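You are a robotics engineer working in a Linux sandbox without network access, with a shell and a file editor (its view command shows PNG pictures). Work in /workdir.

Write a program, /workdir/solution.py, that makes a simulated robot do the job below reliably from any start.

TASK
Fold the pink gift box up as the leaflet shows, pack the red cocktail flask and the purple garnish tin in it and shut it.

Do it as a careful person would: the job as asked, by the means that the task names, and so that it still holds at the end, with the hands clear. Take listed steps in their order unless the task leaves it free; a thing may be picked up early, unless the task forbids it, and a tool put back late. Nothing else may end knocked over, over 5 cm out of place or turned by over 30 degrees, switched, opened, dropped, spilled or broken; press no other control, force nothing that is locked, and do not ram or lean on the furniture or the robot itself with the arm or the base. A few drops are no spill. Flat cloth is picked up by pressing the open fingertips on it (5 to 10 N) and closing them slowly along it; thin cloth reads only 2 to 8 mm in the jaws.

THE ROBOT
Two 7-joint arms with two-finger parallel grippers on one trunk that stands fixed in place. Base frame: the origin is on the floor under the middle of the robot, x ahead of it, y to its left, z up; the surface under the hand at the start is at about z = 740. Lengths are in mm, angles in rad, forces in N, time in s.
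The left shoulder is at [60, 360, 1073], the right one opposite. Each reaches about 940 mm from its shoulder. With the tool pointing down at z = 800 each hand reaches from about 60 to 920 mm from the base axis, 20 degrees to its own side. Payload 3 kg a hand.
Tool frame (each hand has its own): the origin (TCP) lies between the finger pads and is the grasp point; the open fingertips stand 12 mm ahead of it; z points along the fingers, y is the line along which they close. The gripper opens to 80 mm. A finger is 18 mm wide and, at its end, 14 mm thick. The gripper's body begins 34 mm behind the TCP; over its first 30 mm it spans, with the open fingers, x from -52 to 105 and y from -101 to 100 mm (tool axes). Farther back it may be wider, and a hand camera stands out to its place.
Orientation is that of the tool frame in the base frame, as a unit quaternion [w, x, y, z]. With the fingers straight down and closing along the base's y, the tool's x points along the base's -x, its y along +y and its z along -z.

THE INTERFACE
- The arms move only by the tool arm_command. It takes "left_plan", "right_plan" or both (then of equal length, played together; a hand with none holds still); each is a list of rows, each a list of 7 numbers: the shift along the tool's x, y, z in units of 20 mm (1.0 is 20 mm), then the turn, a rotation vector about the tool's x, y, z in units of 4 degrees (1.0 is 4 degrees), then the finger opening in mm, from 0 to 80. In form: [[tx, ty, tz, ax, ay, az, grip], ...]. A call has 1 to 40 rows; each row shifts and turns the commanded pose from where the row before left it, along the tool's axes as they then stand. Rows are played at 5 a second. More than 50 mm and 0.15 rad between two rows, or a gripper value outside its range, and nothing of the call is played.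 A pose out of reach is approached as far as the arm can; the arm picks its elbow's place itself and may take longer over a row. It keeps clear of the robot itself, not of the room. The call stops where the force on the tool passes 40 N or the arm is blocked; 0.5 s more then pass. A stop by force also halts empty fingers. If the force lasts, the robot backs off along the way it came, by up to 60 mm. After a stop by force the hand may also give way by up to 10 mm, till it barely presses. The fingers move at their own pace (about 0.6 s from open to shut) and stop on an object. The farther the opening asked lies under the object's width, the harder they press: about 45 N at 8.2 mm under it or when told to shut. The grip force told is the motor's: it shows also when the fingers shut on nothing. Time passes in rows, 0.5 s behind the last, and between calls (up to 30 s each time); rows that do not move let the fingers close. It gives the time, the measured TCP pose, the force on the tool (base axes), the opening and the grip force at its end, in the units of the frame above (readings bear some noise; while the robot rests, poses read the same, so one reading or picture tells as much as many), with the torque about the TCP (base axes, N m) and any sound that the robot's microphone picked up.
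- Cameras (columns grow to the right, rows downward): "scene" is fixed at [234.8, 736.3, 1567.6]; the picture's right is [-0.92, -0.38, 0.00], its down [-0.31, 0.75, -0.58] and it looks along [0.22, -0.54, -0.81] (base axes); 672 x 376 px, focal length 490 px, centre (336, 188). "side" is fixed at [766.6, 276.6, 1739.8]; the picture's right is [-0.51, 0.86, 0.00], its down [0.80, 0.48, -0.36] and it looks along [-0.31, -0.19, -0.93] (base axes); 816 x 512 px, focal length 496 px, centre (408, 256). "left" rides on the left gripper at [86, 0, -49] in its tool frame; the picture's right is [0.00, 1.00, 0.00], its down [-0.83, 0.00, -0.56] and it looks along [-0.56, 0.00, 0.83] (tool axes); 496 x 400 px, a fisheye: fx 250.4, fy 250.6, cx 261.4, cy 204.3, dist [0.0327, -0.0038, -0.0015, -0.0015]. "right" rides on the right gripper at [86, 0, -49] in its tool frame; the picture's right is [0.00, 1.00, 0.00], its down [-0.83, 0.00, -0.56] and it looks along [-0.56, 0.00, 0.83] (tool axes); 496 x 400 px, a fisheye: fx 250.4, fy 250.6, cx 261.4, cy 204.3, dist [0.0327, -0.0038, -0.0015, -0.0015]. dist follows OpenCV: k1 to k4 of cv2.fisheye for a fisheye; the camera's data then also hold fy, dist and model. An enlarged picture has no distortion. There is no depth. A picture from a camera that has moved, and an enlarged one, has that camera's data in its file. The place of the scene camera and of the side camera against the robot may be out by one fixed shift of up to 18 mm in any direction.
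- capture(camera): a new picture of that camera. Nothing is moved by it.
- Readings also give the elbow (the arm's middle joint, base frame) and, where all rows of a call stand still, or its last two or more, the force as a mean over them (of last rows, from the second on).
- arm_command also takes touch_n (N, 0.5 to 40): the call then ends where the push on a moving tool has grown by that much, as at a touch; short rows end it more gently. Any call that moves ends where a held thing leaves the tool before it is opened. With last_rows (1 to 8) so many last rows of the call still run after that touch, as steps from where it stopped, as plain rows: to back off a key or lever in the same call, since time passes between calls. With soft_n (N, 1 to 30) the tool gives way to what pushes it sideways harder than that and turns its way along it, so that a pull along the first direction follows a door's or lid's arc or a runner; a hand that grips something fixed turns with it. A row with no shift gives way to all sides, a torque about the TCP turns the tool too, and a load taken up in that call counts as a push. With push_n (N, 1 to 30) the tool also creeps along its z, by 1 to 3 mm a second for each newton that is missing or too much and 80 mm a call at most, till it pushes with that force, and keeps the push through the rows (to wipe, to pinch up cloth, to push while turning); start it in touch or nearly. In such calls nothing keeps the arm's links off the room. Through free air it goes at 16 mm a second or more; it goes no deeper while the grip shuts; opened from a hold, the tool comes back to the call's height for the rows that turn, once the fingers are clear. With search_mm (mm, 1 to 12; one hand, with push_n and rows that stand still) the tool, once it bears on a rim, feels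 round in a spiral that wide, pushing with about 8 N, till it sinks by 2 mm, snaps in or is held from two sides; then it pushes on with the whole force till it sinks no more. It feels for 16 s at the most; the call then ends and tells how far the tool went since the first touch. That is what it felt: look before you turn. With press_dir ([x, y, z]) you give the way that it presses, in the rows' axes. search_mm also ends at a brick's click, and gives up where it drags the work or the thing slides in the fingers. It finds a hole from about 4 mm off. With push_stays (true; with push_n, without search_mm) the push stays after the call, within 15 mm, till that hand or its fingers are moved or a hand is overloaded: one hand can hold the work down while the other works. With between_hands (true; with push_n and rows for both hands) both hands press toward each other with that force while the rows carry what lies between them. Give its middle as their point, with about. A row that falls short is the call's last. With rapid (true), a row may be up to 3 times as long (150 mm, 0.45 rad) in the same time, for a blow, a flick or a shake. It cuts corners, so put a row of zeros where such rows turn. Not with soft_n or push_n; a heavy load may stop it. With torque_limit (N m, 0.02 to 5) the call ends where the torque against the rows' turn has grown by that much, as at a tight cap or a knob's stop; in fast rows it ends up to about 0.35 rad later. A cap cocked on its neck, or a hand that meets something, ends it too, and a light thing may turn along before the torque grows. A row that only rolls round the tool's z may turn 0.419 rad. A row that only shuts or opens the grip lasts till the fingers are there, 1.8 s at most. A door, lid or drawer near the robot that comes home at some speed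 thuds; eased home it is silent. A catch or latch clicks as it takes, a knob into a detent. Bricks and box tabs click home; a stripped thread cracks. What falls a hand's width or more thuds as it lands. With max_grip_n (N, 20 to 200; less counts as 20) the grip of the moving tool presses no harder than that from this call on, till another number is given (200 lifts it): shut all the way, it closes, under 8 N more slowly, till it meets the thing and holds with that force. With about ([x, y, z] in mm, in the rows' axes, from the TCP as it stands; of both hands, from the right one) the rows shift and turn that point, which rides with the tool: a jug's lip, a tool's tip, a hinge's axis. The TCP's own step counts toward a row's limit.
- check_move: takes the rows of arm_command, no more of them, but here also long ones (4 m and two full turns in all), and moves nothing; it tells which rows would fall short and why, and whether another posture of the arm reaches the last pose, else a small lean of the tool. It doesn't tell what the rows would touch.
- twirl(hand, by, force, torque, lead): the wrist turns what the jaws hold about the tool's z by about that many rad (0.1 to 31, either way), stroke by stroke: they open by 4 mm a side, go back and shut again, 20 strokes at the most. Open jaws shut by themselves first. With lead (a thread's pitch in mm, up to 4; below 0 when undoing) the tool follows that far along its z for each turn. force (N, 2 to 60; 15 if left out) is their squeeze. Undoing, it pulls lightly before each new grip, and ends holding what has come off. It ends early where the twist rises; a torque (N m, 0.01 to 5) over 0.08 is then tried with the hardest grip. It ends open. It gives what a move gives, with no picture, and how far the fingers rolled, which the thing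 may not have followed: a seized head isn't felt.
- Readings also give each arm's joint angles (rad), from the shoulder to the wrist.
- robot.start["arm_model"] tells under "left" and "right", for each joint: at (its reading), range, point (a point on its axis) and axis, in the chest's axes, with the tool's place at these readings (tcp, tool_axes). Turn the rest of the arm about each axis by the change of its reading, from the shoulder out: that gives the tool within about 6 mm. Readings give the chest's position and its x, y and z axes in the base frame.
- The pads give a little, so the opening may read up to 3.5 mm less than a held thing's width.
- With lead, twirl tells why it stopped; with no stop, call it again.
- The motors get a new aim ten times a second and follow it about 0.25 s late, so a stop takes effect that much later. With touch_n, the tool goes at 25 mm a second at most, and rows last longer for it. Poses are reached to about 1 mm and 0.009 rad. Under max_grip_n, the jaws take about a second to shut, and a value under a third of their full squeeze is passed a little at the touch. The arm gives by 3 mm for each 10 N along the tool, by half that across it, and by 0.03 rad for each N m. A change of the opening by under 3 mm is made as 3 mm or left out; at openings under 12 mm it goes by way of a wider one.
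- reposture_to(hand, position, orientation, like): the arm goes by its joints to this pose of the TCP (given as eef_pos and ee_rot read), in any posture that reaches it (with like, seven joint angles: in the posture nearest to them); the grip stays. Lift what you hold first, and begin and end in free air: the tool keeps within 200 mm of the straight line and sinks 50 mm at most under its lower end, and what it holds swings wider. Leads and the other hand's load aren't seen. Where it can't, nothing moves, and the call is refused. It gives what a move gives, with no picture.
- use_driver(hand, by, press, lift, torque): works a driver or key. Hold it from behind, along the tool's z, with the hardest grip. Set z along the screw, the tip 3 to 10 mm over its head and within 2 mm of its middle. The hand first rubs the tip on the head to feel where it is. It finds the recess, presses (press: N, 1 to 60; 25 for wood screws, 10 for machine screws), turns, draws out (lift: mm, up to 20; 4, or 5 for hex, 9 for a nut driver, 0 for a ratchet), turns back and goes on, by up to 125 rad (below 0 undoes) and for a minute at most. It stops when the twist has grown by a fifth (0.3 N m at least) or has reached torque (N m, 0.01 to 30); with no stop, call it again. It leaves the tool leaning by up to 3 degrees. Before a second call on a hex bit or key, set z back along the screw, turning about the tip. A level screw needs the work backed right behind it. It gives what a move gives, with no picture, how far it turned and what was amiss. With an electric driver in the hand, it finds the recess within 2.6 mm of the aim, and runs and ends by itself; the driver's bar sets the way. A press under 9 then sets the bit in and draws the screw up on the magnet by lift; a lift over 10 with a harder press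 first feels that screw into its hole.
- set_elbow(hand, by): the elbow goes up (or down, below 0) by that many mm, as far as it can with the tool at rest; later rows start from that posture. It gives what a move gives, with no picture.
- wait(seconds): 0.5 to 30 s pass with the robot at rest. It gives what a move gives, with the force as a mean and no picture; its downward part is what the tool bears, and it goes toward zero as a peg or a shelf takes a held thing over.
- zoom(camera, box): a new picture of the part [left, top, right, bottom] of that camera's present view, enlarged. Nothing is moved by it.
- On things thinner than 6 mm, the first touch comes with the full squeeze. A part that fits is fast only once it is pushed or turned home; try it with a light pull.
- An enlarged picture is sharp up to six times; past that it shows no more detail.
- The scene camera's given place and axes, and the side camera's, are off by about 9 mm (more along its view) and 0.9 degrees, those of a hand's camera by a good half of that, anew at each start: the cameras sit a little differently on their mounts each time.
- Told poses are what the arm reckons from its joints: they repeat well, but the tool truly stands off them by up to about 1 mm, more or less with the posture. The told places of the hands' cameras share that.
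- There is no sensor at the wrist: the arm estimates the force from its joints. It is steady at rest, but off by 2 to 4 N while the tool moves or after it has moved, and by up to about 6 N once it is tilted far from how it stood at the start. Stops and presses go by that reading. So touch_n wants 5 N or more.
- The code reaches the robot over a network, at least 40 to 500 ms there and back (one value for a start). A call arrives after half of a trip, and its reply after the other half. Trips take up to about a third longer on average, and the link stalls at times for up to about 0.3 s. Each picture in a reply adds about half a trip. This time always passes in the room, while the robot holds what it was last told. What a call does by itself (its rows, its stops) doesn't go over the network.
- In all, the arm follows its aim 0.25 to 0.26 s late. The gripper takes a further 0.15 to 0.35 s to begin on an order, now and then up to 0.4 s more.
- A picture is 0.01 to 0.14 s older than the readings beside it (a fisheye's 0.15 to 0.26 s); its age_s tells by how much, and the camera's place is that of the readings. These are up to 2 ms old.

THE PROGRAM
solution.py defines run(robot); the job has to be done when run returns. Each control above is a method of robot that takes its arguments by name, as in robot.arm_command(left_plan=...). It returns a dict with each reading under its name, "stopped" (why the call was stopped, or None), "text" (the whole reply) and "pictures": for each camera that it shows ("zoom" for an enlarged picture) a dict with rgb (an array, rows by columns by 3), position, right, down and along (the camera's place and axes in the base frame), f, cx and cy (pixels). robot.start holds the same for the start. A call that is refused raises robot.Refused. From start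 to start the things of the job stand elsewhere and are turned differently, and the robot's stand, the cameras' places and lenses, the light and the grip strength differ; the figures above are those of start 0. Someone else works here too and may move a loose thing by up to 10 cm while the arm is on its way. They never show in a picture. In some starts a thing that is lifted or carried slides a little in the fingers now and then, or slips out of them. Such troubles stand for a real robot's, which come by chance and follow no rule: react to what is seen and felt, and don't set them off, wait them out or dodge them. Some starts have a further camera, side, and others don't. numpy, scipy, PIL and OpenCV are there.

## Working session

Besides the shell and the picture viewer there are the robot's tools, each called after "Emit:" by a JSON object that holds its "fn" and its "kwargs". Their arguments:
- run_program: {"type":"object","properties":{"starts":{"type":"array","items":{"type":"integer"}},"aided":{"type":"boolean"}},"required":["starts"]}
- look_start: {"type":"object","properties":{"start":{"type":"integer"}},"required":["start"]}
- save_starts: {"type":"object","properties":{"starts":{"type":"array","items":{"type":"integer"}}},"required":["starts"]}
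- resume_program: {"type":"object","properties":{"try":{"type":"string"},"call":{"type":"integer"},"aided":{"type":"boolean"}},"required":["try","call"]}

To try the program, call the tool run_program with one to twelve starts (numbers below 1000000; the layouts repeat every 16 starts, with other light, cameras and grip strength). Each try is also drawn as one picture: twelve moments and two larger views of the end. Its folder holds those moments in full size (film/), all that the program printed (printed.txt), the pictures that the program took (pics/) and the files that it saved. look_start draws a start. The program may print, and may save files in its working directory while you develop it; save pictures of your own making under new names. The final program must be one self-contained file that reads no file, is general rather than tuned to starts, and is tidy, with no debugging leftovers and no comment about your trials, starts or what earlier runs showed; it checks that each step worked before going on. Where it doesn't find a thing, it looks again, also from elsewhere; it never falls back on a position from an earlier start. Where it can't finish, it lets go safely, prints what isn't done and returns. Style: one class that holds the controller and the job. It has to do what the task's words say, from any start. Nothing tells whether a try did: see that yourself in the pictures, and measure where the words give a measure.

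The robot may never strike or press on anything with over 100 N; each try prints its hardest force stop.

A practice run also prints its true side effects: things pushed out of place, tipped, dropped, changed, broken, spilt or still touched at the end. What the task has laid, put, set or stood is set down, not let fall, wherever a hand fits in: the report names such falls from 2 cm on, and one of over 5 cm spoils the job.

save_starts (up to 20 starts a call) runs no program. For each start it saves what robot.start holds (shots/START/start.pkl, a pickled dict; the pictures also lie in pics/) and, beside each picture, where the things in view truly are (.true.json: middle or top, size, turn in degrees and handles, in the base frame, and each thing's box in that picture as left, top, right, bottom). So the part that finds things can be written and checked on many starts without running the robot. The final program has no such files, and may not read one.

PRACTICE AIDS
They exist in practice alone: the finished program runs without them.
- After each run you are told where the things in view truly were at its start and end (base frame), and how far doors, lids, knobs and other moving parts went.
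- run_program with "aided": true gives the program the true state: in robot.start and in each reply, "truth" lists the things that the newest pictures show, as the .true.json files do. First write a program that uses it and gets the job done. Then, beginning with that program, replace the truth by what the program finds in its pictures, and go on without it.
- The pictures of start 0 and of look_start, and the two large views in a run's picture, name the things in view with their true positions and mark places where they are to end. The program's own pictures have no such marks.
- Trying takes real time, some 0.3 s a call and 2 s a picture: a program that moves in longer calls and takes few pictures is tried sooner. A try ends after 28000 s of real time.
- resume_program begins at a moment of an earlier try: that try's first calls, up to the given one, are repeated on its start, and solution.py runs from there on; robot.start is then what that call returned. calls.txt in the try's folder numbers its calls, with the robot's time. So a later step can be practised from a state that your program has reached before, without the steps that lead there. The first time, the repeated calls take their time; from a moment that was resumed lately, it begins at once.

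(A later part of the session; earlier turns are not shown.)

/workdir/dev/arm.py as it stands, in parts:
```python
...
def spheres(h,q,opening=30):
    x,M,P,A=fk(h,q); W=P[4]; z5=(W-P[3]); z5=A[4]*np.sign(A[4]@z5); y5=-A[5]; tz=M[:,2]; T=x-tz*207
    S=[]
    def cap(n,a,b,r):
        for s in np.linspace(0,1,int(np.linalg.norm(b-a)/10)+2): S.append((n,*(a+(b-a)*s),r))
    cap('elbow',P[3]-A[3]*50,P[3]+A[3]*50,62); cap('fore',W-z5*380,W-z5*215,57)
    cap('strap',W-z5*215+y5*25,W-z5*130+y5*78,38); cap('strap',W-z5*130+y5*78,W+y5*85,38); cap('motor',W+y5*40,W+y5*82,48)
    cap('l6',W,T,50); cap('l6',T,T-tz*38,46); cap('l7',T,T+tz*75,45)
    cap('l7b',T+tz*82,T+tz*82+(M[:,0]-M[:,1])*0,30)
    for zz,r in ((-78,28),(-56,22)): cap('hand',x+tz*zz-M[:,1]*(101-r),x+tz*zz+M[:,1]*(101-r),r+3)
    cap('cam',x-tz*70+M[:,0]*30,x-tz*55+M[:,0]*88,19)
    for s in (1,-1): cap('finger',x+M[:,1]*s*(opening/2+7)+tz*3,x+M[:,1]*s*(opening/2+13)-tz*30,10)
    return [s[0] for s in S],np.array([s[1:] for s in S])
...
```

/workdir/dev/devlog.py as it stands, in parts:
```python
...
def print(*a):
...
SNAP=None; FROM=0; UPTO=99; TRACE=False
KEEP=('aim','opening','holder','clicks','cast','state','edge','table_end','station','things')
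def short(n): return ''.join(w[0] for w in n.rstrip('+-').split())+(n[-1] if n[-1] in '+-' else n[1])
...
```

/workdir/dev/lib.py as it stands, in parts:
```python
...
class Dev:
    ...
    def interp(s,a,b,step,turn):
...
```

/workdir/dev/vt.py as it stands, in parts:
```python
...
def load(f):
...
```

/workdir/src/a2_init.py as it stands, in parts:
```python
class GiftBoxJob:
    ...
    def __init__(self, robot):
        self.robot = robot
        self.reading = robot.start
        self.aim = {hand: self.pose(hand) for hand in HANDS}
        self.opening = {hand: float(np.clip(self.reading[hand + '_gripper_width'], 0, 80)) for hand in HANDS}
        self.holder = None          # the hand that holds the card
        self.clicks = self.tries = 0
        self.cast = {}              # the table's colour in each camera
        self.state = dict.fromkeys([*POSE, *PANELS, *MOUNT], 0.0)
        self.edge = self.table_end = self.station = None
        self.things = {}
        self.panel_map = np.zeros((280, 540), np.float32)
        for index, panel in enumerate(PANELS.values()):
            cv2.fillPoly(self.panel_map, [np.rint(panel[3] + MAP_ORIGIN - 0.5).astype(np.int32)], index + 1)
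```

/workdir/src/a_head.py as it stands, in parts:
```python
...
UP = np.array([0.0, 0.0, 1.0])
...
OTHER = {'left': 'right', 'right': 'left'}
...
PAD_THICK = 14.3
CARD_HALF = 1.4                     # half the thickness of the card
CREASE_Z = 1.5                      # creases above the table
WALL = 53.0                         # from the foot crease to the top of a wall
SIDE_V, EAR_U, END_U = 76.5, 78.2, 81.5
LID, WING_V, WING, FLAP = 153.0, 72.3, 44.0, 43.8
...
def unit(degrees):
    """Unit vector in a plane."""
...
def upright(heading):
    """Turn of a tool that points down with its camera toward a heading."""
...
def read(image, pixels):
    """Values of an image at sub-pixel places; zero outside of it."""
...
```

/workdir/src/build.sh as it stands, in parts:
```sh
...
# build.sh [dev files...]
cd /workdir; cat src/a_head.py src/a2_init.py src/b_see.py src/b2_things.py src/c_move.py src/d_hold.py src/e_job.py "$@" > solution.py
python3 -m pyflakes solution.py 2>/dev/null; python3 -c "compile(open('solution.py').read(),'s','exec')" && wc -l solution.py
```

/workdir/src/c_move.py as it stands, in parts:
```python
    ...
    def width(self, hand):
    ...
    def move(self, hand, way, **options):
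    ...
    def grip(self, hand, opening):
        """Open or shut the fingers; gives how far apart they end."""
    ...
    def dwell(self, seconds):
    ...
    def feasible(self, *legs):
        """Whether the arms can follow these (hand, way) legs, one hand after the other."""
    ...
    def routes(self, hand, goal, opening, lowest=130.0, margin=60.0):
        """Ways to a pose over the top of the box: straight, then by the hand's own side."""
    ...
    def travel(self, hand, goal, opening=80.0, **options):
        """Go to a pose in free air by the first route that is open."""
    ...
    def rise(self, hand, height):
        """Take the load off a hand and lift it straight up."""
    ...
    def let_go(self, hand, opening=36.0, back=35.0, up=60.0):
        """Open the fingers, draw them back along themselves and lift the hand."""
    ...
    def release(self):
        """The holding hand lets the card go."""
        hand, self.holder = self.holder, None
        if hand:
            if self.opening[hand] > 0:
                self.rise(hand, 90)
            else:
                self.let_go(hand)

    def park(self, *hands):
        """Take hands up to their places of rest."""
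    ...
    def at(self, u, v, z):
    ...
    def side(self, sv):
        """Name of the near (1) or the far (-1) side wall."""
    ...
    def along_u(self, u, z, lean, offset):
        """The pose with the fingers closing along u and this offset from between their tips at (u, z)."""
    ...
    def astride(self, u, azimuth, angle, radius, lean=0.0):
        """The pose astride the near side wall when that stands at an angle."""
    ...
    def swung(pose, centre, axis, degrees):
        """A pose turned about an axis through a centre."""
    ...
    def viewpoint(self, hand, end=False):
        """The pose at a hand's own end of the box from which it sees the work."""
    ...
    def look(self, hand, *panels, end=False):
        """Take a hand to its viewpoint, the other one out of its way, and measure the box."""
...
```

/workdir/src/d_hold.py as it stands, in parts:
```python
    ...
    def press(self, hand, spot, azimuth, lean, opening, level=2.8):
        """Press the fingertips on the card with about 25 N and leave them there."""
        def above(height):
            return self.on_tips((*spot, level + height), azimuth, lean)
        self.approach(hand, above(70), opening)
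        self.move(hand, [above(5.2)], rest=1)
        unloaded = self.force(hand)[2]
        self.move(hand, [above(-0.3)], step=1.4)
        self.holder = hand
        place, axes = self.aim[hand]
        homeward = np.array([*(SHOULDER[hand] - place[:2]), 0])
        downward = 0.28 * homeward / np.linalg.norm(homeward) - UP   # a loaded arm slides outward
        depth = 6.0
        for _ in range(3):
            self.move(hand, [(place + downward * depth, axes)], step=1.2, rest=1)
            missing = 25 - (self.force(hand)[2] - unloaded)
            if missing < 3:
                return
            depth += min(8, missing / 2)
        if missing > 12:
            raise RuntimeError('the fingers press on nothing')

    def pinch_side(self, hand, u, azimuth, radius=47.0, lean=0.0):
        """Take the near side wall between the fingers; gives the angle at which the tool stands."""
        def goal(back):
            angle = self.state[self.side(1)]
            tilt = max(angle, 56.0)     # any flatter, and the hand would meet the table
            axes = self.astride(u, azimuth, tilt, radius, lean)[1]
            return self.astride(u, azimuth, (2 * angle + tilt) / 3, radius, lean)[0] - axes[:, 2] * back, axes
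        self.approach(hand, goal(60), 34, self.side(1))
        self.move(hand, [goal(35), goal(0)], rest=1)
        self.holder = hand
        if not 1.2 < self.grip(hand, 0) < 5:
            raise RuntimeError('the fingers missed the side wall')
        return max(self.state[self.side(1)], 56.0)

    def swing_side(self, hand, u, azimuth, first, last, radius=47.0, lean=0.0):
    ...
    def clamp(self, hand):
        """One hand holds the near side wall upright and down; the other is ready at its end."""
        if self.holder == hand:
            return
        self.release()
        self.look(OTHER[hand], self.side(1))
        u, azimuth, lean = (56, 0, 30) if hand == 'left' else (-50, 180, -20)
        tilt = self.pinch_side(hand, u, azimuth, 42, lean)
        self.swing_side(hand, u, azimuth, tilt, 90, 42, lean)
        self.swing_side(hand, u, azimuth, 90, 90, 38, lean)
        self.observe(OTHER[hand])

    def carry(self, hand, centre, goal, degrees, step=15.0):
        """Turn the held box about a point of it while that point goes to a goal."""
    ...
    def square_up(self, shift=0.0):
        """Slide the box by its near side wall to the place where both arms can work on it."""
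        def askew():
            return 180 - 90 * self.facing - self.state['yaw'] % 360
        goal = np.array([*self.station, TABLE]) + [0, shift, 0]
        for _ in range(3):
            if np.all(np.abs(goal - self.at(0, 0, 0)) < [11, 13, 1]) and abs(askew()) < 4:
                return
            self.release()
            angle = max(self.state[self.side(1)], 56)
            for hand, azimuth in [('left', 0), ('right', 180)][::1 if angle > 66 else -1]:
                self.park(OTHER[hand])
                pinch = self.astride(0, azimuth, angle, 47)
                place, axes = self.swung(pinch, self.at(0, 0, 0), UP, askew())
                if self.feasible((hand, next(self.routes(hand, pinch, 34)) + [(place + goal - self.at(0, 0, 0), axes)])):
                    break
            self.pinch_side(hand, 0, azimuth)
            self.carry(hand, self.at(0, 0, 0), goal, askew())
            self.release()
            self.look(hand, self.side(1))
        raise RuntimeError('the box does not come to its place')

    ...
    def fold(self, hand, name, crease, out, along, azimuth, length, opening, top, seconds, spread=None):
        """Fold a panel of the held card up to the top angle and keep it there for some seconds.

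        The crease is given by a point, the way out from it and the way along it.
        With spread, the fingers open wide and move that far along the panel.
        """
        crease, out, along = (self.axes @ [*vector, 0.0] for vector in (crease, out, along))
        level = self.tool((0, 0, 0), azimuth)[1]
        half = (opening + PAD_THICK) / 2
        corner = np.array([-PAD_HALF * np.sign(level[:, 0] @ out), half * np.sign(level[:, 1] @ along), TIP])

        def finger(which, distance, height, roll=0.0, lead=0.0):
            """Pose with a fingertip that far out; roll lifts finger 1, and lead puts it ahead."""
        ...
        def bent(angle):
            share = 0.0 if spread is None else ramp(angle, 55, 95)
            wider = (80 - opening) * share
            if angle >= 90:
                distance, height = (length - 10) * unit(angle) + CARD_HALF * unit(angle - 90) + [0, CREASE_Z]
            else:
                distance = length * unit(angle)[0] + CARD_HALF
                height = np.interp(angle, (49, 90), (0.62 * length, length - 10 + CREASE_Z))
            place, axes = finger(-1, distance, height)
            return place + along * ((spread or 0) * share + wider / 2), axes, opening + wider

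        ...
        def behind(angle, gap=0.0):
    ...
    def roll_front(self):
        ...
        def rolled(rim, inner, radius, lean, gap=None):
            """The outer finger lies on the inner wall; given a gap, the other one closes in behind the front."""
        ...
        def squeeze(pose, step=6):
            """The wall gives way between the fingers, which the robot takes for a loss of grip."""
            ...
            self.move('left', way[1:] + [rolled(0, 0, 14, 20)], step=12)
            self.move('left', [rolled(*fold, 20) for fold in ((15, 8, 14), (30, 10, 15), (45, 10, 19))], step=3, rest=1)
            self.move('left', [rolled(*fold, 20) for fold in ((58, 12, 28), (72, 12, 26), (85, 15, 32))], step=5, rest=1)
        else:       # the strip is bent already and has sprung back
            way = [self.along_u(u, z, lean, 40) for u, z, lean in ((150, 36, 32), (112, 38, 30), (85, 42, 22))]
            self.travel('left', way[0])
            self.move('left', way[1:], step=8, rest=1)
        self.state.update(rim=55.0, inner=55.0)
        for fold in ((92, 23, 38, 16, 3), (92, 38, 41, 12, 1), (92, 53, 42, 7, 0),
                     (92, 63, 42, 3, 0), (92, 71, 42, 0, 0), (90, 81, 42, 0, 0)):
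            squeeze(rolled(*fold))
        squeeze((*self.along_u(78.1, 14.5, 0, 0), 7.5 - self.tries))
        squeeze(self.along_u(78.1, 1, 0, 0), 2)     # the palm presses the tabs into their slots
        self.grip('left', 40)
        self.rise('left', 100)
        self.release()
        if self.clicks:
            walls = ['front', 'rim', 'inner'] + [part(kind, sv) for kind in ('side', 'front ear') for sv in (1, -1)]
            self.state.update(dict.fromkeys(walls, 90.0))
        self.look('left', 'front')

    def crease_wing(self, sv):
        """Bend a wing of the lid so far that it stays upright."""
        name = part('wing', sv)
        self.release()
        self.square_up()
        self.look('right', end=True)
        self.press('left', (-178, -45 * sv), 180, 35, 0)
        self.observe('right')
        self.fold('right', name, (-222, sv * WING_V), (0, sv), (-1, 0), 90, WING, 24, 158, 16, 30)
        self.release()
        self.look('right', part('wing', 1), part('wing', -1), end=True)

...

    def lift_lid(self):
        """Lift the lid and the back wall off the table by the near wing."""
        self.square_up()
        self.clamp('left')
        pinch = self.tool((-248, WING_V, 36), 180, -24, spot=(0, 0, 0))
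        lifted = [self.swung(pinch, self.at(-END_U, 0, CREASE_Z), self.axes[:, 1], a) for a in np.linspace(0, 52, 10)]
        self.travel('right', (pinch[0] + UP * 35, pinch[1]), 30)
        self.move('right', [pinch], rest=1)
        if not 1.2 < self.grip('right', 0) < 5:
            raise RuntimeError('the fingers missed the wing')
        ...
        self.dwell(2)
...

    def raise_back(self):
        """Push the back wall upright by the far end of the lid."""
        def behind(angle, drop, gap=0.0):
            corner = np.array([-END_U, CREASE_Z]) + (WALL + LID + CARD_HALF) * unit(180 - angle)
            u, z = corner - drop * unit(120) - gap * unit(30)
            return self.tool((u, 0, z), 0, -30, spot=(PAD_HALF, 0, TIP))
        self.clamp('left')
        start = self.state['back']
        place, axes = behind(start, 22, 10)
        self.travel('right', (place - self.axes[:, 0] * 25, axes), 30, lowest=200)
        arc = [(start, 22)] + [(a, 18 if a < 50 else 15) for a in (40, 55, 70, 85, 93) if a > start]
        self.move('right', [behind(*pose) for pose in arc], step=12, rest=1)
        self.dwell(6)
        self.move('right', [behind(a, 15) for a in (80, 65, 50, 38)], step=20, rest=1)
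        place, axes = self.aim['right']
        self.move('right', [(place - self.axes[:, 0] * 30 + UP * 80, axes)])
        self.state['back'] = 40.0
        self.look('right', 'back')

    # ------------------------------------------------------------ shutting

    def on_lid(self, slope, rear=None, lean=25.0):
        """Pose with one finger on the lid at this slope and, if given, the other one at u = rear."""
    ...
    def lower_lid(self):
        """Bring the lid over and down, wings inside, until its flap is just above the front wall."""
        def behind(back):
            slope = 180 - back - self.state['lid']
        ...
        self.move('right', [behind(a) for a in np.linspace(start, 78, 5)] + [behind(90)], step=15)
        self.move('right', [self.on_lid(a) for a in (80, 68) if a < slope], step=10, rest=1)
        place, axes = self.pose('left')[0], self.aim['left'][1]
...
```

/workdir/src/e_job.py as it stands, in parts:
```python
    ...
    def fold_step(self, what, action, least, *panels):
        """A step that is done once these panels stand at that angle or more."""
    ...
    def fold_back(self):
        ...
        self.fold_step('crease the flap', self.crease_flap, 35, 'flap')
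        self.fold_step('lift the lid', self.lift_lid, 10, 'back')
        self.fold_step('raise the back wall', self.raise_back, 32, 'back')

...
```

```bash
cd /workdir; python3 dev/trace.py 044_start41 209 232; python3 dev/trace.py 044_start39 263 286; python3 dev/trace.py 044_start35 274 296
```

```text
#211 354 roll_front/travel l[217.9  -0.   46.1] F[ 0 -1 -1] g55.0 T(554,179,90) fr49 s+90 fe+87 be+85 s-76 fe-82 be-83 
#212 357 fold_front/roll_front l[122.   -0.6  61.8] F[ 2 -1  1] g55.0 fr88 ri3 fe+90 fe-89 
#213 359 fold_front/roll_front l[105.3  -1.5  57.9] F[ 8 -4  0] g54.1 d[ 4.1 -1.4  0.9] T(555,177,90) fr91 ri27 in10 fe+107 fe-96 
#214 362 fold_front/roll_front l[69.4 -1.6 44.8] F[3 0 5] g55.0 d[ 0.7 -1.5  3.2] T(555,176,89) ri78 in17 fe+102 s-88 fe-104 
#215 364 roll_front/squeeze l[60.  -1.2 36. ] F[3 0 4] g40.3 d[ 1.  -1.1  2. ] fr90 ri97 in16 fe+90 s-90 fe-93 
#216 367 roll_front/squeeze l[61.1 -1.6 27.6] F[ 6 -1  7] g35.2 d[ 1.5 -1.5  2.2] T(555,175,90) ri98 in34 fe-90 stopped in row 5 (left hand): the held thing left the tool; the commanded pose is now the measured one
#217 368 roll_front/squeeze l[61.1 -1.6 27.2] F[ 4 -1  5] g35.2 d[ 1.4 -1.6  1.9] T(555,176,90) 
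#218 370 roll_front/squeeze l[65.1 -1.5 20.5] F[ 2 -1  1] g28.2 d[ 1.2 -1.4  1.6] in52 stopped in row 3 (left hand): the held thing left the tool; the commanded pose is now the measured one
#219 371 roll_front/squeeze l[63.9 -0.7 20.9] F[ 3 -2  2] g28.8 d[-0.  -0.6  2. ] T(555,175,90) in51 
#220 372 roll_front/squeeze l[67.2 -0.7 18.3] F[1 0 3] g23.7 d[-1.1 -0.7  2.2] T(555,176,90) in60 stopped in row 3 (left hand): the held thing left the tool; the commanded pose is now the measured one
#221 374 roll_front/squeeze l[67.4 -0.8 18.2] F[-2  0  3] g23.7 d[-0.9 -0.7  2.1]  
#222 375 roll_front/squeeze l[68.9 -0.9 18.4] F[-5  1  9] g23.0 d[-3.  -0.8  3.9] T(555,177,90) ri97 in61 
#223 377 roll_front/squeeze l[71.3 -0.9 18.5] F[-6  2 10] g19.5 d[-3.3 -0.8  5.3] fr89 ri88 in76 s-89 
#224 379 roll_front/squeeze l[76.8 -0.8 19. ] F[-4  2 10] g9.0 d[-1.2 -0.7  4.5] T(555,178,90) fr90 ri75 in105 s+89 s-88 
#225 382 roll_front/squeeze l[76.2 -1.7  9.8] F[-1  1 18] g9.3 d[-1.9 -1.6  8.8] ri87 in94 s+90 s-89 
#226 384 roll_front/grip l[76.5 -1.7 10. ] F[-1  0  0] g40.3 d[-1.6 -1.6  9. ] T(555,177,90) in92 
#227 385 roll_front/rise l[ 76.7  -1.4 110.1] F[ 0 -1  0] g40.3 T(555,176,90) 
#228 386 release/let_go r[-49.4  75.7  35.7] F[-1  0 -1] g2.6 d[-2.8 -1.4  3.4] T(556,173,90) 
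#229 387 let_go/grip r[-49.3  75.8  35.9] F[-1  0 -1] g35.5 d[-2.7 -1.3  3.6] T(556,174,90) 
#230 388 release/let_go r[-62.   75.7 128.7] F[ 0  0 -1] g35.5 d[-3.4 -1.3  3.5]  
#232 392 look/travel l[209.6  20.6 139.2] F[-1  0  0] g80.0  
#265 423 roll_front/travel l[217.5  -0.1  45.5] F[0 2 0] g54.4 T(606,158,89) fr49 s+90 fe+87 be+86 s-76 fe-82 be-83 
#266 426 fold_front/roll_front l[122.6  -0.2  60.9] F[1 2 1] g54.4 fr87 ri4 fe+90 s-75 fe-89 
#267 429 fold_front/roll_front l[105.9  -2.   58.3] F[8 0 2] g53.4 d[ 4.7 -1.9  1.3] T(607,156,89) fr91 ri24 in10 fe+110 fe-96 
#268 432 fold_front/roll_front l[71.9 -2.2 47.8] F[ 6  3 11] g54.4 d[ 3.2 -2.2  6.2] T(607,155,88) ri72 in18 fe+107 s-86 fe-106 
#269 434 roll_front/squeeze l[60.4 -0.7 34.8] F[3 2 3] g38.1 fr90 ri96 in22 fe+90 s-90 fe-90 
#270 436 roll_front/squeeze l[61.2 -1.8 28.4] F[3 2 7] g36.0 d[ 1.5 -1.8  3. ] ri98 in32 
#271 438 roll_front/squeeze l[64.4 -1.7 22.8] F[5 1 7] g30.6 d[ 0.4 -1.7  3.9] T(607,155,89) ri97 in48 stopped in row 4 (left hand): the held thing left the tool; the commanded pose is now the measured one
#272 440 roll_front/squeeze l[65.4 -0.2 18.5] F[1 0 5] g28.6 T(606,156,89) ri98 in54 
#273 441 roll_front/squeeze l[68.1 -0.  16.2] F[-1  0  4] g24.5 T(606,157,89) ri97 in60 stopped in row 4 (left hand): the held thing left the tool; the commanded pose is now the measured one
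#274 443 roll_front/squeeze l[68.2 -0.1 16.3] F[ 1 -1  0] g24.1 in61 
#275 445 roll_front/squeeze l[69.8 -0.2 16.7] F[-2  0  5] g23.5 d[-2.1 -0.2  2.2] T(606,158,89) fr89 ri96 in63 
#276 447 roll_front/squeeze l[72.5 -0.5 17.4] F[-5  3 10] g19.4 d[-2.2 -0.5  4.2] T(607,158,89) ri86 in79 s-89 
#277 448 roll_front/squeeze l[75.1 -0.7 18.3] F[-5  2  8] g15.3 d[-2.8 -0.7  3.8] T(607,159,89) ri76 in95 s-88 
#278 451 roll_front/squeeze l[77.  -2.4 12. ] F[ 1  4 24] g9.9 d[-1.  -2.4 11. ] T(607,158,89) fr90 ri70 in109 s+89 
#279 454 roll_front/grip l[76.3 -2.  11.9] F[1 0 2] g40.1 d[-1.8 -1.9 10.9] T(607,156,89) in106 s+90 
#280 455 roll_front/rise l[ 76.7  -2.  111.7] F[0 2 0] g40.1  
#281 456 release/let_go r[-44.   72.5  36.6] F[0 0 0] g2.7 d[-1.8 -2.4  4.2] T(609,155,89) s+89 
#282 457 let_go/grip r[-44.   72.6  36.6] F[0 1 0] g35.7 d[-1.8 -2.3  4.2]  
#283 459 release/let_go r[-56.2  72.8 129.5] F[-1  1  0] g35.7 d[-1.9 -2.   4.2]  
#285 463 look/travel l[209.9  19.5 139.8] F[-1  0  1] g79.9  
#276 428 roll_front/travel l[217.2  -0.1  45.5] F[-2 -1 -2] g55.0 T(559,181,89) fr50 s+90 fe+87 be+86 s-72 fe-82 be-83 
#277 431 fold_front/roll_front l[122.9  -0.7  61.8] F[ 0 -1 -1] g54.8 fr87 ri3 fe+90 fe-89 
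#278 434 fold_front/roll_front l[104.3  -1.6  58. ] F[ 6 -5 -1] g53.2 d[ 3.1 -1.5  1. ] T(560,179,89) fr91 ri28 in10 fe+108 fe-99 
#279 437 fold_front/roll_front l[68.9 -1.  44.8] F[ 2 -2  3] g55.0 d[ 0.1 -1.   3.2] T(561,178,88) ri83 fe+105 s-90 fe-112 
#280 438 roll_front/squeeze l[61.2 -2.1 44.2] F[ 7  4 21] g39.7 d[ 2.3 -2.  10.2] fr90 in20 fe+102 s-92 fe-109 
#281 441 roll_front/squeeze l[60.8 -1.1 28.2] F[ 3 -3  7] g36.2 d[ 1.1 -1.1  2.9] T(561,177,88) ri85 in48 fe+90 s-89 fe-92 stopped in row 5 (left hand): the held thing left the tool; the commanded pose is now the measured one
#282 443 roll_front/squeeze l[60.9 -1.2 27.1] F[ 0 -3  2] g35.9 d[ 1.3 -1.2  1.7] T(561,178,88) ri86 fe-93 
#283 444 roll_front/squeeze l[63.8 -1.2 20.4] F[ 0 -1  2] g29.1 T(561,177,88) ri96 in53 s-90 fe-92 
#284 446 roll_front/squeeze l[67.7 -0.6 17.4] F[-3 -1  1] g24.8 T(561,179,89) ri97 in60 fe-91 
#285 447 roll_front/squeeze l[69.6 -0.1 16.6] F[-7  2  4] g24.0 d[-2.4 -0.1  2.1] T(561,180,89) in62 fe-90 
#286 449 roll_front/squeeze l[71.2 -0.3 16.5] F[-8  4  9] g22.3 d[-3.5 -0.3  3.3] T(561,181,89) fr89 ri94 in67 
#287 450 roll_front/squeeze l[73.7  0.3 16.8] F[-11   3   5] g20.4 d[-4.2  0.3  2.3] T(561,183,90) ri88 in76 s+89 s-89 
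#288 453 roll_front/squeeze l[73.6 -0.8 14.3] F[-10   9  31] g20.6 d[-4.3 -0.8 13.3] ri87 in78 
#289 456 roll_front/grip l[71.8 -1.  15.7] F[-3 -1  0] g40.6 d[-5.9 -1.  14.7] T(561,180,89) fr88 ri77 in77 s+90 s-88 fe-89 
#290 457 roll_front/rise l[ 72.3  -0.7 115.2] F[-2 -1 -1] g40.1 T(561,179,89) fr52 ri55 in47 fe+87 s-75 fe-82 
#291 458 release/let_go r[-47.2  74.6  34.6] F[ 1  1 -2] g2.8 d[-1.  -1.6  2.8] T(562,178,89) s+89 fe+86 
#292 460 let_go/grip r[-47.3  74.5  35. ] F[ 1  0 -2] g35.8 d[-1.1 -1.7  3.2] T(563,178,89) s+79 fe+83 
#293 461 release/let_go r[-60.   73.7 127.9] F[ 2  0 -1] g35.8 d[-1.8 -2.4  3.2]  
#295 465 look/travel l[209.5  19.8 139.4] F[ 0  0 -1] g80.0  
```

```bash
cd /workdir && python3 dev/trace.py 044_start41 272 284 -b -c | cut -c1-220; python3 dev/trace.py 044_start39 522 546 | cut -c1-200; ls runs/044_start39/pics | sed -n '1,400p' | tr '\n' ' ' | cut -c1-600
```

```text
#272 465 crease_wing/press l[-185.5   45.4   12.9] F[-1  0 -1] g0.0 r[-389.1   51.2  140.9] F[-3  1 -1] g80.0 c107 motor-hand T(551,174,92) ri87 in92 s+90 w+90 fe+90 be+85 s-89 be-83 
#273 466 crease_wing/press l[-185.6   45.1    7.9] F[0 0 1] g0.0 r[-389.2   51.2  140.9] F[-3  1 -1] g80.0 c106 motor-hand  
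#274 468 crease_wing/press l[-185.6   45.1    7.7] F[-2  0 12] g0.0 d[-1.4 -1.1  6.1] r[-389.2   51.4  141. ] F[-2  1 -1] g80.0 c108 motor-hand  
#275 470 crease_wing/press l[-185.5   45.1    7.4] F[-2  0 26] g0.0 d[-2.5 -2.3 11.9] r[-389.2   51.5  141.1] F[-2  1 -1] g80.0 c108 motor-hand  
#278 476 prise/travel l[-183.5   44.5    7.4] F[-2  1 26] g0.0 d[-2.5 -2.3 11.9] r[-222.  -130.1    5.8] F[-1  0 -2] g24.3 c31 hand-cam T(552,174,92) 
#279 478 fold/prise l[-183.4   44.6    7.4] F[-3  0 24] g0.0 d[-2.4 -2.3 11.9] r[-222.  -131.5    0.6] F[-2  1  4] g24.3 d[ 0.5 -0.4  2.8] c30 hand-cam  
#280 481 fold/prise l[-183.4   45.3    7.4] F[-2  2 27] g0.0 d[-2.4 -1.6 11.9] r[-223.7 -124.5    2.3] F[ -1 -10  -1] g24.3 d[-1.2 -3.8  1.4] c31 hand-cam T(553,174,92) 
#281 482 fold/prise l[-183.4   45.3    7.4] F[-2  2 27] g0.0 d[-2.4 -1.6 11.9] r[-223.8 -124.4    2.3] F[ -2 -10  -1] g24.3 d[ -2.  -17.9 -24.9] c31 hand-cam T(553,174,91) 
#282 483 stand_clear/let_go l[-183.4   45.3    7.4] F[-2  2 27] g0.0 d[-2.4 -1.6 11.9] r[-223.8 -124.4    2.3] F[ -2 -10  -1] g24.3 c31 hand-cam  
#283 485 let_go/grip l[-183.5   45.4    7.4] F[-2  2 26] g0.0 d[-2.5 -1.5 11.9] r[-223.5 -124.2    3. ] F[ 0 -2 -2] g36.2 c31 hand-cam  
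#284 487 stand_clear/let_go l[-183.5   45.4    7.4] F[-2  1 25] g0.0 d[-2.5 -1.5 11.9] r[-221.5 -120.5   81.1] F[ 0  0 -1] g36.2 d[ 2.6  3.7 -1.2] c50 cam-cam  
#523 868 travel/straighten r[-203.3   17.8  139.9] F[-2  0  0] g79.6 T(608,158,92) fr90 ri93 in86 fl48 s+91 w+93 fe+90 be+86 s-90 w-74 fe-90 
#525 870 lift_lid/travel r[-243.8   72.2   60.4] F[-1  0  1] g30.3  
#526 872 fold_back/lift_lid r[-243.3   72.6   24.5] F[-1  1  1] g30.3  
#527 873 lift_lid/grip r[-243.4   72.6   24.8] F[-1  1  1] g2.7 w+91 
#528 876 fold_back/lift_lid r[-163.3   72.6  143.6] F[-3 -2  1] g2.7 ba47 li6 w+90 be+88 
#529 879 lift_lid/dwell  
#530 881 fold_back/lift_lid r[-220.    72.4   86.6] F[ 1 -1  1] g2.7 ba20 li4 s+90 be+86 
#531 882 lift_lid/let_go r[-220.1   72.4   86.5] F[ 1 -2  2] g2.7  
#532 883 let_go/grip r[-220.    72.7   86.8] F[-1 -1  1] g29.6 ba16 
#533 884 lift_lid/let_go r[-221.    72.6  161.7] F[-1 -1 -2] g29.6 s-89 
#535 888 look/travel r[-200.3   70.5  260.2] F[-1  1  0] g79.9 T(608,159,92) ba15 s-90 be-83 
#537 890 travel/straighten r[-201.5   71.2  260.3] F[0 1 0] g79.9  
#539 895 raise_back/travel r[-318.3   -3.6   34. ] F[-12  -1  15] g29.6 d[-6.4 -3.6  6.8] T(608,162,93) li-5 fl54 w-74 
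#540 902 fold_back/raise_back r[-62.9   4.1 182.8] F[-2  0 -1] g29.9 d[ 7.9  4.  -8.4] T(609,161,93) ba8 be-83 
#541 908 raise_back/dwell T(609,160,93) in87 
#542 912 fold_back/raise_back r[-237.5    3.5  104.7] F[-1  1  1] g29.9 d[ 7.6  3.4 -7.1] fl70 w-74 
#543 913 fold_back/raise_back r[-267.3    3.5  184.5] F[-2  1 -1] g29.9 d[ 7.8  3.4 -7.3] ba8 be-83 
#545 917 look/travel r[-191.9   72.9  252.5] F[-2  0  0] g79.9 d[ 8.2  2.9 -7.5]  
000_left.json 000_left.png 000_right.json 000_right.png 000_scene.json 000_scene.png 000_side.json 000_side.png 007_left.json 007_left.png 008_right.json 008_right.png 010_left.json 010_left.png 011_right.json 011_right.png 014_left.json 014_left.png 015_right.json 015_right.png 018_left.json 018_left.png 019_right.json 019_right.png 021_left.json 021_left.png 022_right.json 022_right.png 030_right.json 030_right.png 031_right.json 031_right.png 034_left.json 034_left.png 035_right.json 035_right.png 040_right.json 040_right.png 057_right.json 057_right.png 065_left.json 065_left.png 066_right
```

```bash
cd /workdir
python3 - <<'E'
p='src/d_hold.py'; s=open(p).read()
# C: how the holder holds
s=s.replace("""        self.move(hand, [above(-0.3)], step=1.4)
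        self.holder = hand
""","""        self.move(hand, [above(-0.3)], step=1.4)
        self.holder, self.pinching = hand, False
""")
s=s.replace("""        self.move(hand, [goal(35), goal(0)], rest=1)
        self.holder = hand
""","""        self.move(hand, [goal(35), goal(0)], rest=1)
        self.holder, self.pinching = hand, True
""")
s=s.replace("""        if self.holder == hand:
            return
        self.release()
        self.look(OTHER[hand], self.side(1))
        u, azimuth, lean = (56, 0, 30)""","""        if self.holder == hand and self.pinching:
            return
        self.release()
        self.look(OTHER[hand], self.side(1))
        u, azimuth, lean = (48, 0, 30)""")
# D
s=s.replace("""            angle = self.state[self.side(1)]
            tilt = max(angle, 56.0) ""","""            angle = min(self.state[self.side(1)], 90.0)
            tilt = max(angle, 56.0) """)
s=s.replace("        return max(self.state[self.side(1)], 56.0)\n","        return np.clip(self.state[self.side(1)], 56, 90)\n")
# A
old=s[s.index("            for hand, azimuth in [('left', 0), ('right', 180)]"):s.index("            self.carry(hand, self.at(0, 0, 0), goal, askew())")]
new='''            for hand, u, azimuth in [('left', 0, 0), ('right', -55, 180)][::1 if angle > 66 else -1]:
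                self.park(OTHER[hand])
                pinch = self.astride(u, azimuth, angle, 47)
                place, axes = self.swung(pinch, self.at(0, 0, 0), UP, askew())
                way = next(self.routes(hand, self.astride(u, azimuth, angle, 107), 34))
                if self.feasible((hand, way + [pinch, (place + goal - self.at(0, 0, 0), axes)])):
                    break
            self.pinch_side(hand, u, azimuth)
'''
s=s.replace(old,new)
# B
s=s.replace("return place + along * ((spread or 0) * share + wider / 2), axes, opening + wider","return place - along * ((spread or 0) * share + wider / 2), axes, opening + wider")
s=s.replace("With spread, the fingers open wide and move that far along the panel.","With spread, the fingers open wide and move that far back along the panel.")
s=s.replace("(-222, sv * WING_V), (0, sv), (-1, 0), 90, WING, 24, 158, 16, 30)","(-226, sv * WING_V), (0, sv), (1, 0), 90, WING, 24, 158, 16, 26)")
# F
old=s[s.index("        for fold in ((92, 23, 38, 16, 3)"):s.index("        if self.clicks:\n")]
new='''        for fold in ((92, 23, 38, 16, 3), (92, 38, 41, 12, 1), (92, 53, 42, 7, 0)):
            squeeze(rolled(*fold))
        self.release()
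        self.travel('right', self.viewpoint('right'))
        for firmness in (2, 5, 8):      # leaning inward, the fingers lift the tabs as they drag over the base
            for fold in ((95, 62, 45, -16, 0), (70, 110, 46, -16, -firmness), (70, 110, 43, -6, -firmness),
                         (70, 110, 42, 0, -2)):
                squeeze(rolled(*fold))
            if self.width('left') < 12:
                squeeze(self.along_u(78.1, 1, 0, 0), 2)     # the palm presses the tabs into their slots
            if self.clicks:
                break
        self.grip('left', 40)
        self.rise('left', 100)
'''
s=s.replace(old,new)
# E
old=s[s.index("    def lift_lid(self):"):s.index("    # ------------------------------------------------------------ shutting")]
new='''    def raise_back(self):
        """Take the flap between the fingers and, with the lid kept taut, swing the back wall upright."""
        def holding(angle, lean, taut=0.0, radius=24.0):
            crease = np.array([-END_U, CREASE_Z]) + (WALL + LID + taut) * unit(180 - angle)
            return self.along_u(*(crease + radius * unit(90 - lean)), lean, 0)
        self.square_up()
        self.clamp('left')
        start = self.state['back']
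        lean = max(-20, start + self.state['flap'] - 90)
        self.travel('right', holding(start, lean, radius=64), 60)
        self.move('right', [holding(start, lean)], step=15, rest=1)
        if not 1.2 < self.grip('right', 0) < 5:
            raise RuntimeError('the fingers missed the flap')
        self.move('right', [holding(start, lean, 4)] + [holding(*pose, 4) for pose in np.linspace(
            (start, lean), (93, 22), 14)[1:]], step=13, rest=1)
        self.dwell(6)
        self.move('right', [holding(*pose, 1) for pose in np.linspace((93, 22), (42, 0), 8)], step=25, rest=1)
        self.state['back'] = 42.0
        self.let_go('right', 50, 45, 10)
        self.look('right', 'back', 'flap')

'''
s=s.replace(old,new)
old=s[s.index("        def behind(back):"):s.index("        self.move('right', [self.on_lid(a) for a in (80, 68)")]
new='''        def behind(back, opening=0.0):
            slope = 180 - back - self.state['lid']
            lean = np.interp(slope, (112, 138), (-25, -50))     # so that the flap stays clear of the palm
            hinge = np.array([-END_U, CREASE_Z]) + WALL * unit(180 - back)
            if slope > 100:
                point = hinge + (LID + CARD_HALF) * unit(slope) - 14 * unit(79 - lean)
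            else:
                point = hinge + 138 * unit(slope) + CARD_HALF * unit(90 + slope)
            return *self.along_u(*point, lean, opening / 2 + PAD_THICK), opening
        self.square_up()
        self.clamp('left')
        start, slope = self.state['back'] - 7, 90 - self.state['lid']
        place, axes, _ = behind(start)
        self.travel('right', (place - self.axes[:, 0] * 15, axes), 0, lowest=280)
        self.move('right', [behind(a) for a in np.linspace(start, 78, 7)], step=15)
        self.move('right', [behind(81 + 3 * k, 20 + 20 * k) for k in range(4)], step=8, rest=1)
'''
s=s.replace(old,new)
open(p,'w').write(s)
p='src/c_move.py'; s=open(p).read()
s=s.replace("""            if self.opening[hand] > 0:
                self.rise(hand, 90)
            else:
                self.let_go(hand)""","""            if self.pinching:
                self.let_go(hand)
            else:
                self.rise(hand, 90)""")
open(p,'w').write(s)
p='src/a2_init.py'; s=open(p).read()
s=s.replace("        self.clicks = self.tries = 0\n","        self.pinching = False       # whether it does so by the near side wall, or by pressing\n        self.clicks = self.tries = 0\n")
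open(p,'w').write(s)
p='src/e_job.py'; s=open(p).read()
s=s.replace("        self.fold_step('lift the lid', self.lift_lid, 10, 'back')\n","")
open(p,'w').write(s)
p='dev/arm.py'; s=open(p).read()
s=s.replace("    cap('elbow',","    cap('upper',P[1]-A[1]*50,P[1]+A[1]*50,70); cap('upper',P[1],P[1]+A[2]*np.sign(A[2]@(P[3]-P[1]))*230,62); cap('base',P[1],P[1]-np.array([0,0,330.]),72)\n    cap('elbow',")
open(p,'w').write(s)
p='dev/devlog.py'; s=open(p).read()
s=s.replace("'holder','clicks'","'holder','pinching','clicks'")
open(p,'w').write(s)
E
python3 -c "
import pickle,numpy as np
a=pickle.load(open('shots/0/start.pkl','rb'))['arm_model']['left']; print(np.round(a['point']),np.round(a['axis'],2))"
src/build.sh && (python3 dev/mock3.py 0 1 3 4 & python3 dev/mock3.py 9 12 13 15 > /tmp/o2; wait; cat /tmp/o2) | awk '/^  [a-z]/{ if ($2<8 || /short [1-9]/ || /lim 0.0 [lr][1-6]/ || /raise_back|wing|shut/) print; next} !/folded, packed/{print}'; head -30 runs/044_start35/calls.txt | cut -c1-150
```

```text
[[ 60. 360.   0.]
 [ 60. 360.   0.]
 [-71. 365. 288.]
 [  4. 361. 322.]
 [374. 341. 190.]
 [374. 341. 190.]
 [461. 336.  83.]] [[ 0.    0.   -1.  ]
 [ 0.04  1.    0.  ]
 [ 0.41 -0.02 -0.91]
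 [ 0.06  1.    0.01]
 [-0.85  0.04  0.53]
 [ 0.05  1.   -0.  ]
 [ 0.    0.    1.  ]]
1476 solution.py
START 0 {'flask': 65, 'tin': -94} calls 436 time 751 [451.  150.3] reposture (26, 5)
  fold_ear                                       -3 motor-l6       sw[-10, 12] short 2 lim 0.0 l4
  raise_front                                     2 hand-hand      sw[1, 9] short 0 lim 0.16 l4
  roll_front/release/let_go                       4 motor-l7       sw[0, 3] short 0 lim 0.22 l4
  crease_wing/fold                               14 hand-hand      sw[26, 5] short 0 lim 0.2 r4
  raise_back                                    -39 motor-hand     sw[-6, -1] short 0 lim 0.14 l4
  shut_lid/lower_lid                             26 motor-hand     sw[-1, -17] short 0 lim 0.0 r7
START 1 {'flask': -80, 'tin': 117} calls 431 time 747 [501.  165.3] reposture (22, 4)
  fold_ear                                       -1 motor-l6       sw[-9, 10] short 0 lim 0.13 l4
  raise_front                                     2 hand-hand      sw[0, 9] short 0 lim 0.3 l4
  roll_front/release/let_go                       5 motor-l7       sw[-2, 4] short 0 lim 0.38 l4
  crease_wing/fold                               13 hand-hand      sw[23, 4] short 0 lim 0.36 r4
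  raise_back                                    -31 motor-hand     sw[1, -3] short 0 lim 0.29 l4
  shut_lid/lower_lid                             28 motor-hand     sw[1, -12] short 0 lim 0.0 r7
START 3 {'flask': -95, 'tin': 161} calls 563 time 847 [551.  180.3] reposture (24, 4)
  fold_ear                                        1 motor-l7       sw[-7, 18] short 0 lim 0.26 l4
  raise_front                                     2 hand-hand      sw[-4, 8] short 0 lim 0.43 l4
  crease_wing/fold                               13 hand-hand      sw[18, 2] short 0 lim 0.5 l4
  raise_back                                    -18 motor-hand     sw[5, -5] short 0 lim 0.42 l4
  shut_lid/lower_lid                             32 motor-hand     sw[1, -5] short 0 lim 0.01 r7
START 4 {'flask': 115, 'tin': 154} calls 402 time 717 [601.   160.99] reposture (17, 3)
  set_sides/fold                                  7 motor-l6       sw[-4, 14] short 0 lim 0.45 r2
  fold_ear                                        3 motor-l7       sw[-8, 9] short 0 lim 0.44 l4
  raise_front                                     2 hand-hand      sw[-6, 8] short 0 lim 0.59 l4
  crease_wing/fold                               13 hand-hand      sw[17, 1] short 0 lim 0.51 l4
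  raise_back                                      0 motor-hand     sw[6, -6] short 0 lim 0.59 l4
START 9 {'flask': 82, 'tin': 117} calls 404 time 720 [551.  180.3] reposture (19, 4)
  raise_far_side/fold                             6 motor-l6       sw[-6, 15] short 0 lim 0.47 l4
  set_sides/fold                                  4 motor-l6       sw[-5, 14] short 0 lim 0.54 l4
  fold_ear                                       -3 motor-l6       sw[-11, 10] short 0 lim 0.27 l4
  raise_front                                     2 hand-hand      sw[-5, 8] short 0 lim 0.44 l4
  crease_wing/fold                               13 hand-hand      sw[18, 2] short 0 lim 0.5 l4
  raise_back                                    -17 motor-hand     sw[5, -5] short 0 lim 0.43 l4
  shut_lid/lower_lid                             34 motor-hand     sw[5, -6] short 0 lim 0.02 r7
START 12 {'flask': 237, 'tin': 59} calls 411 time 732 [451.  150.3] reposture (26, 5)
  fold_ear                                       -3 motor-l6       sw[-11, 12] short 1 lim 0.0 l4
  raise_front                                     2 hand-hand      sw[0, 9] short 0 lim 0.15 l4
  roll_front/release/let_go                       2 motor-l7       sw[-2, 3] short 0 lim 0.22 l4
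  crease_wing/fold                               14 hand-hand      sw[21, 5] short 0 lim 0.2 r4
  raise_back                                    -39 motor-hand     sw[-7, -1] short 0 lim 0.13 l4
  shut_lid/lower_lid                             26 motor-hand     sw[-2, -17] short 0 lim 0.0 r7
START 13 {'flask': -13, 'tin': 163} calls 440 time 766 [451.  150.3] reposture (31, 5)
  fold_ear                                       -2 motor-l6       sw[-9, 12] short 1 lim 0.0 l4
  raise_front                                     2 hand-hand      sw[0, 9] short 0 lim 0.15 l4
  roll_front/release/let_go                       1 motor-l7       sw[-2, 3] short 0 lim 0.22 l4
  crease_wing/fold                               14 hand-hand      sw[21, 5] short 0 lim 0.2 r4
  raise_back                                    -39 motor-hand     sw[-7, -1] short 0 lim 0.13 l4
  shut_lid/lower_lid                             26 motor-hand     sw[-2, -17] short 0 lim 0.0 r7
START 15 {'flask': 140, 'tin': 46} calls 428 time 765 [601.   160.99] reposture (18, 3)
  raise_far_side/fold                             7 motor-l6       sw[-7, 13] short 0 lim 0.41 r2
  fold_ear                                        2 motor-l7       sw[-9, 14] short 0 lim 0.43 l4
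  raise_front                                     2 hand-hand      sw[-6, 7] short 0 lim 0.58 l4
  crease_wing/fold                               13 hand-hand      sw[17, -2] short 0 lim 0.51 l4
  raise_back                                     -1 motor-hand     sw[6, -5] short 0 lim 0.58 l4
1 0.1 s check_move
2 2.1 s arm_command
3 2.1 s check_move
4 5.7 s arm_command
5 7.3 s arm_command
6 7.4 s capture
7 7.5 s capture
8 10.9 s arm_command
9 11.0 s capture
10 11.1 s capture
11 14.2 s arm_command
12 14.2 s capture
13 14.4 s capture
14 17.4 s arm_command
15 17.5 s capture
16 17.6 s capture
17 20.7 s arm_command
18 20.7 s capture
19 20.8 s capture
20 21.9 s check_move
21 25.3 s arm_command
22 25.4 s check_move
23 28.8 s arm_command
24 28.9 s capture
25 29.0 s capture
26 30.7 s arm_command
27 30.7 s capture
28 30.9 s capture
29 32.9 s arm_command
30 33.0 s capture
```

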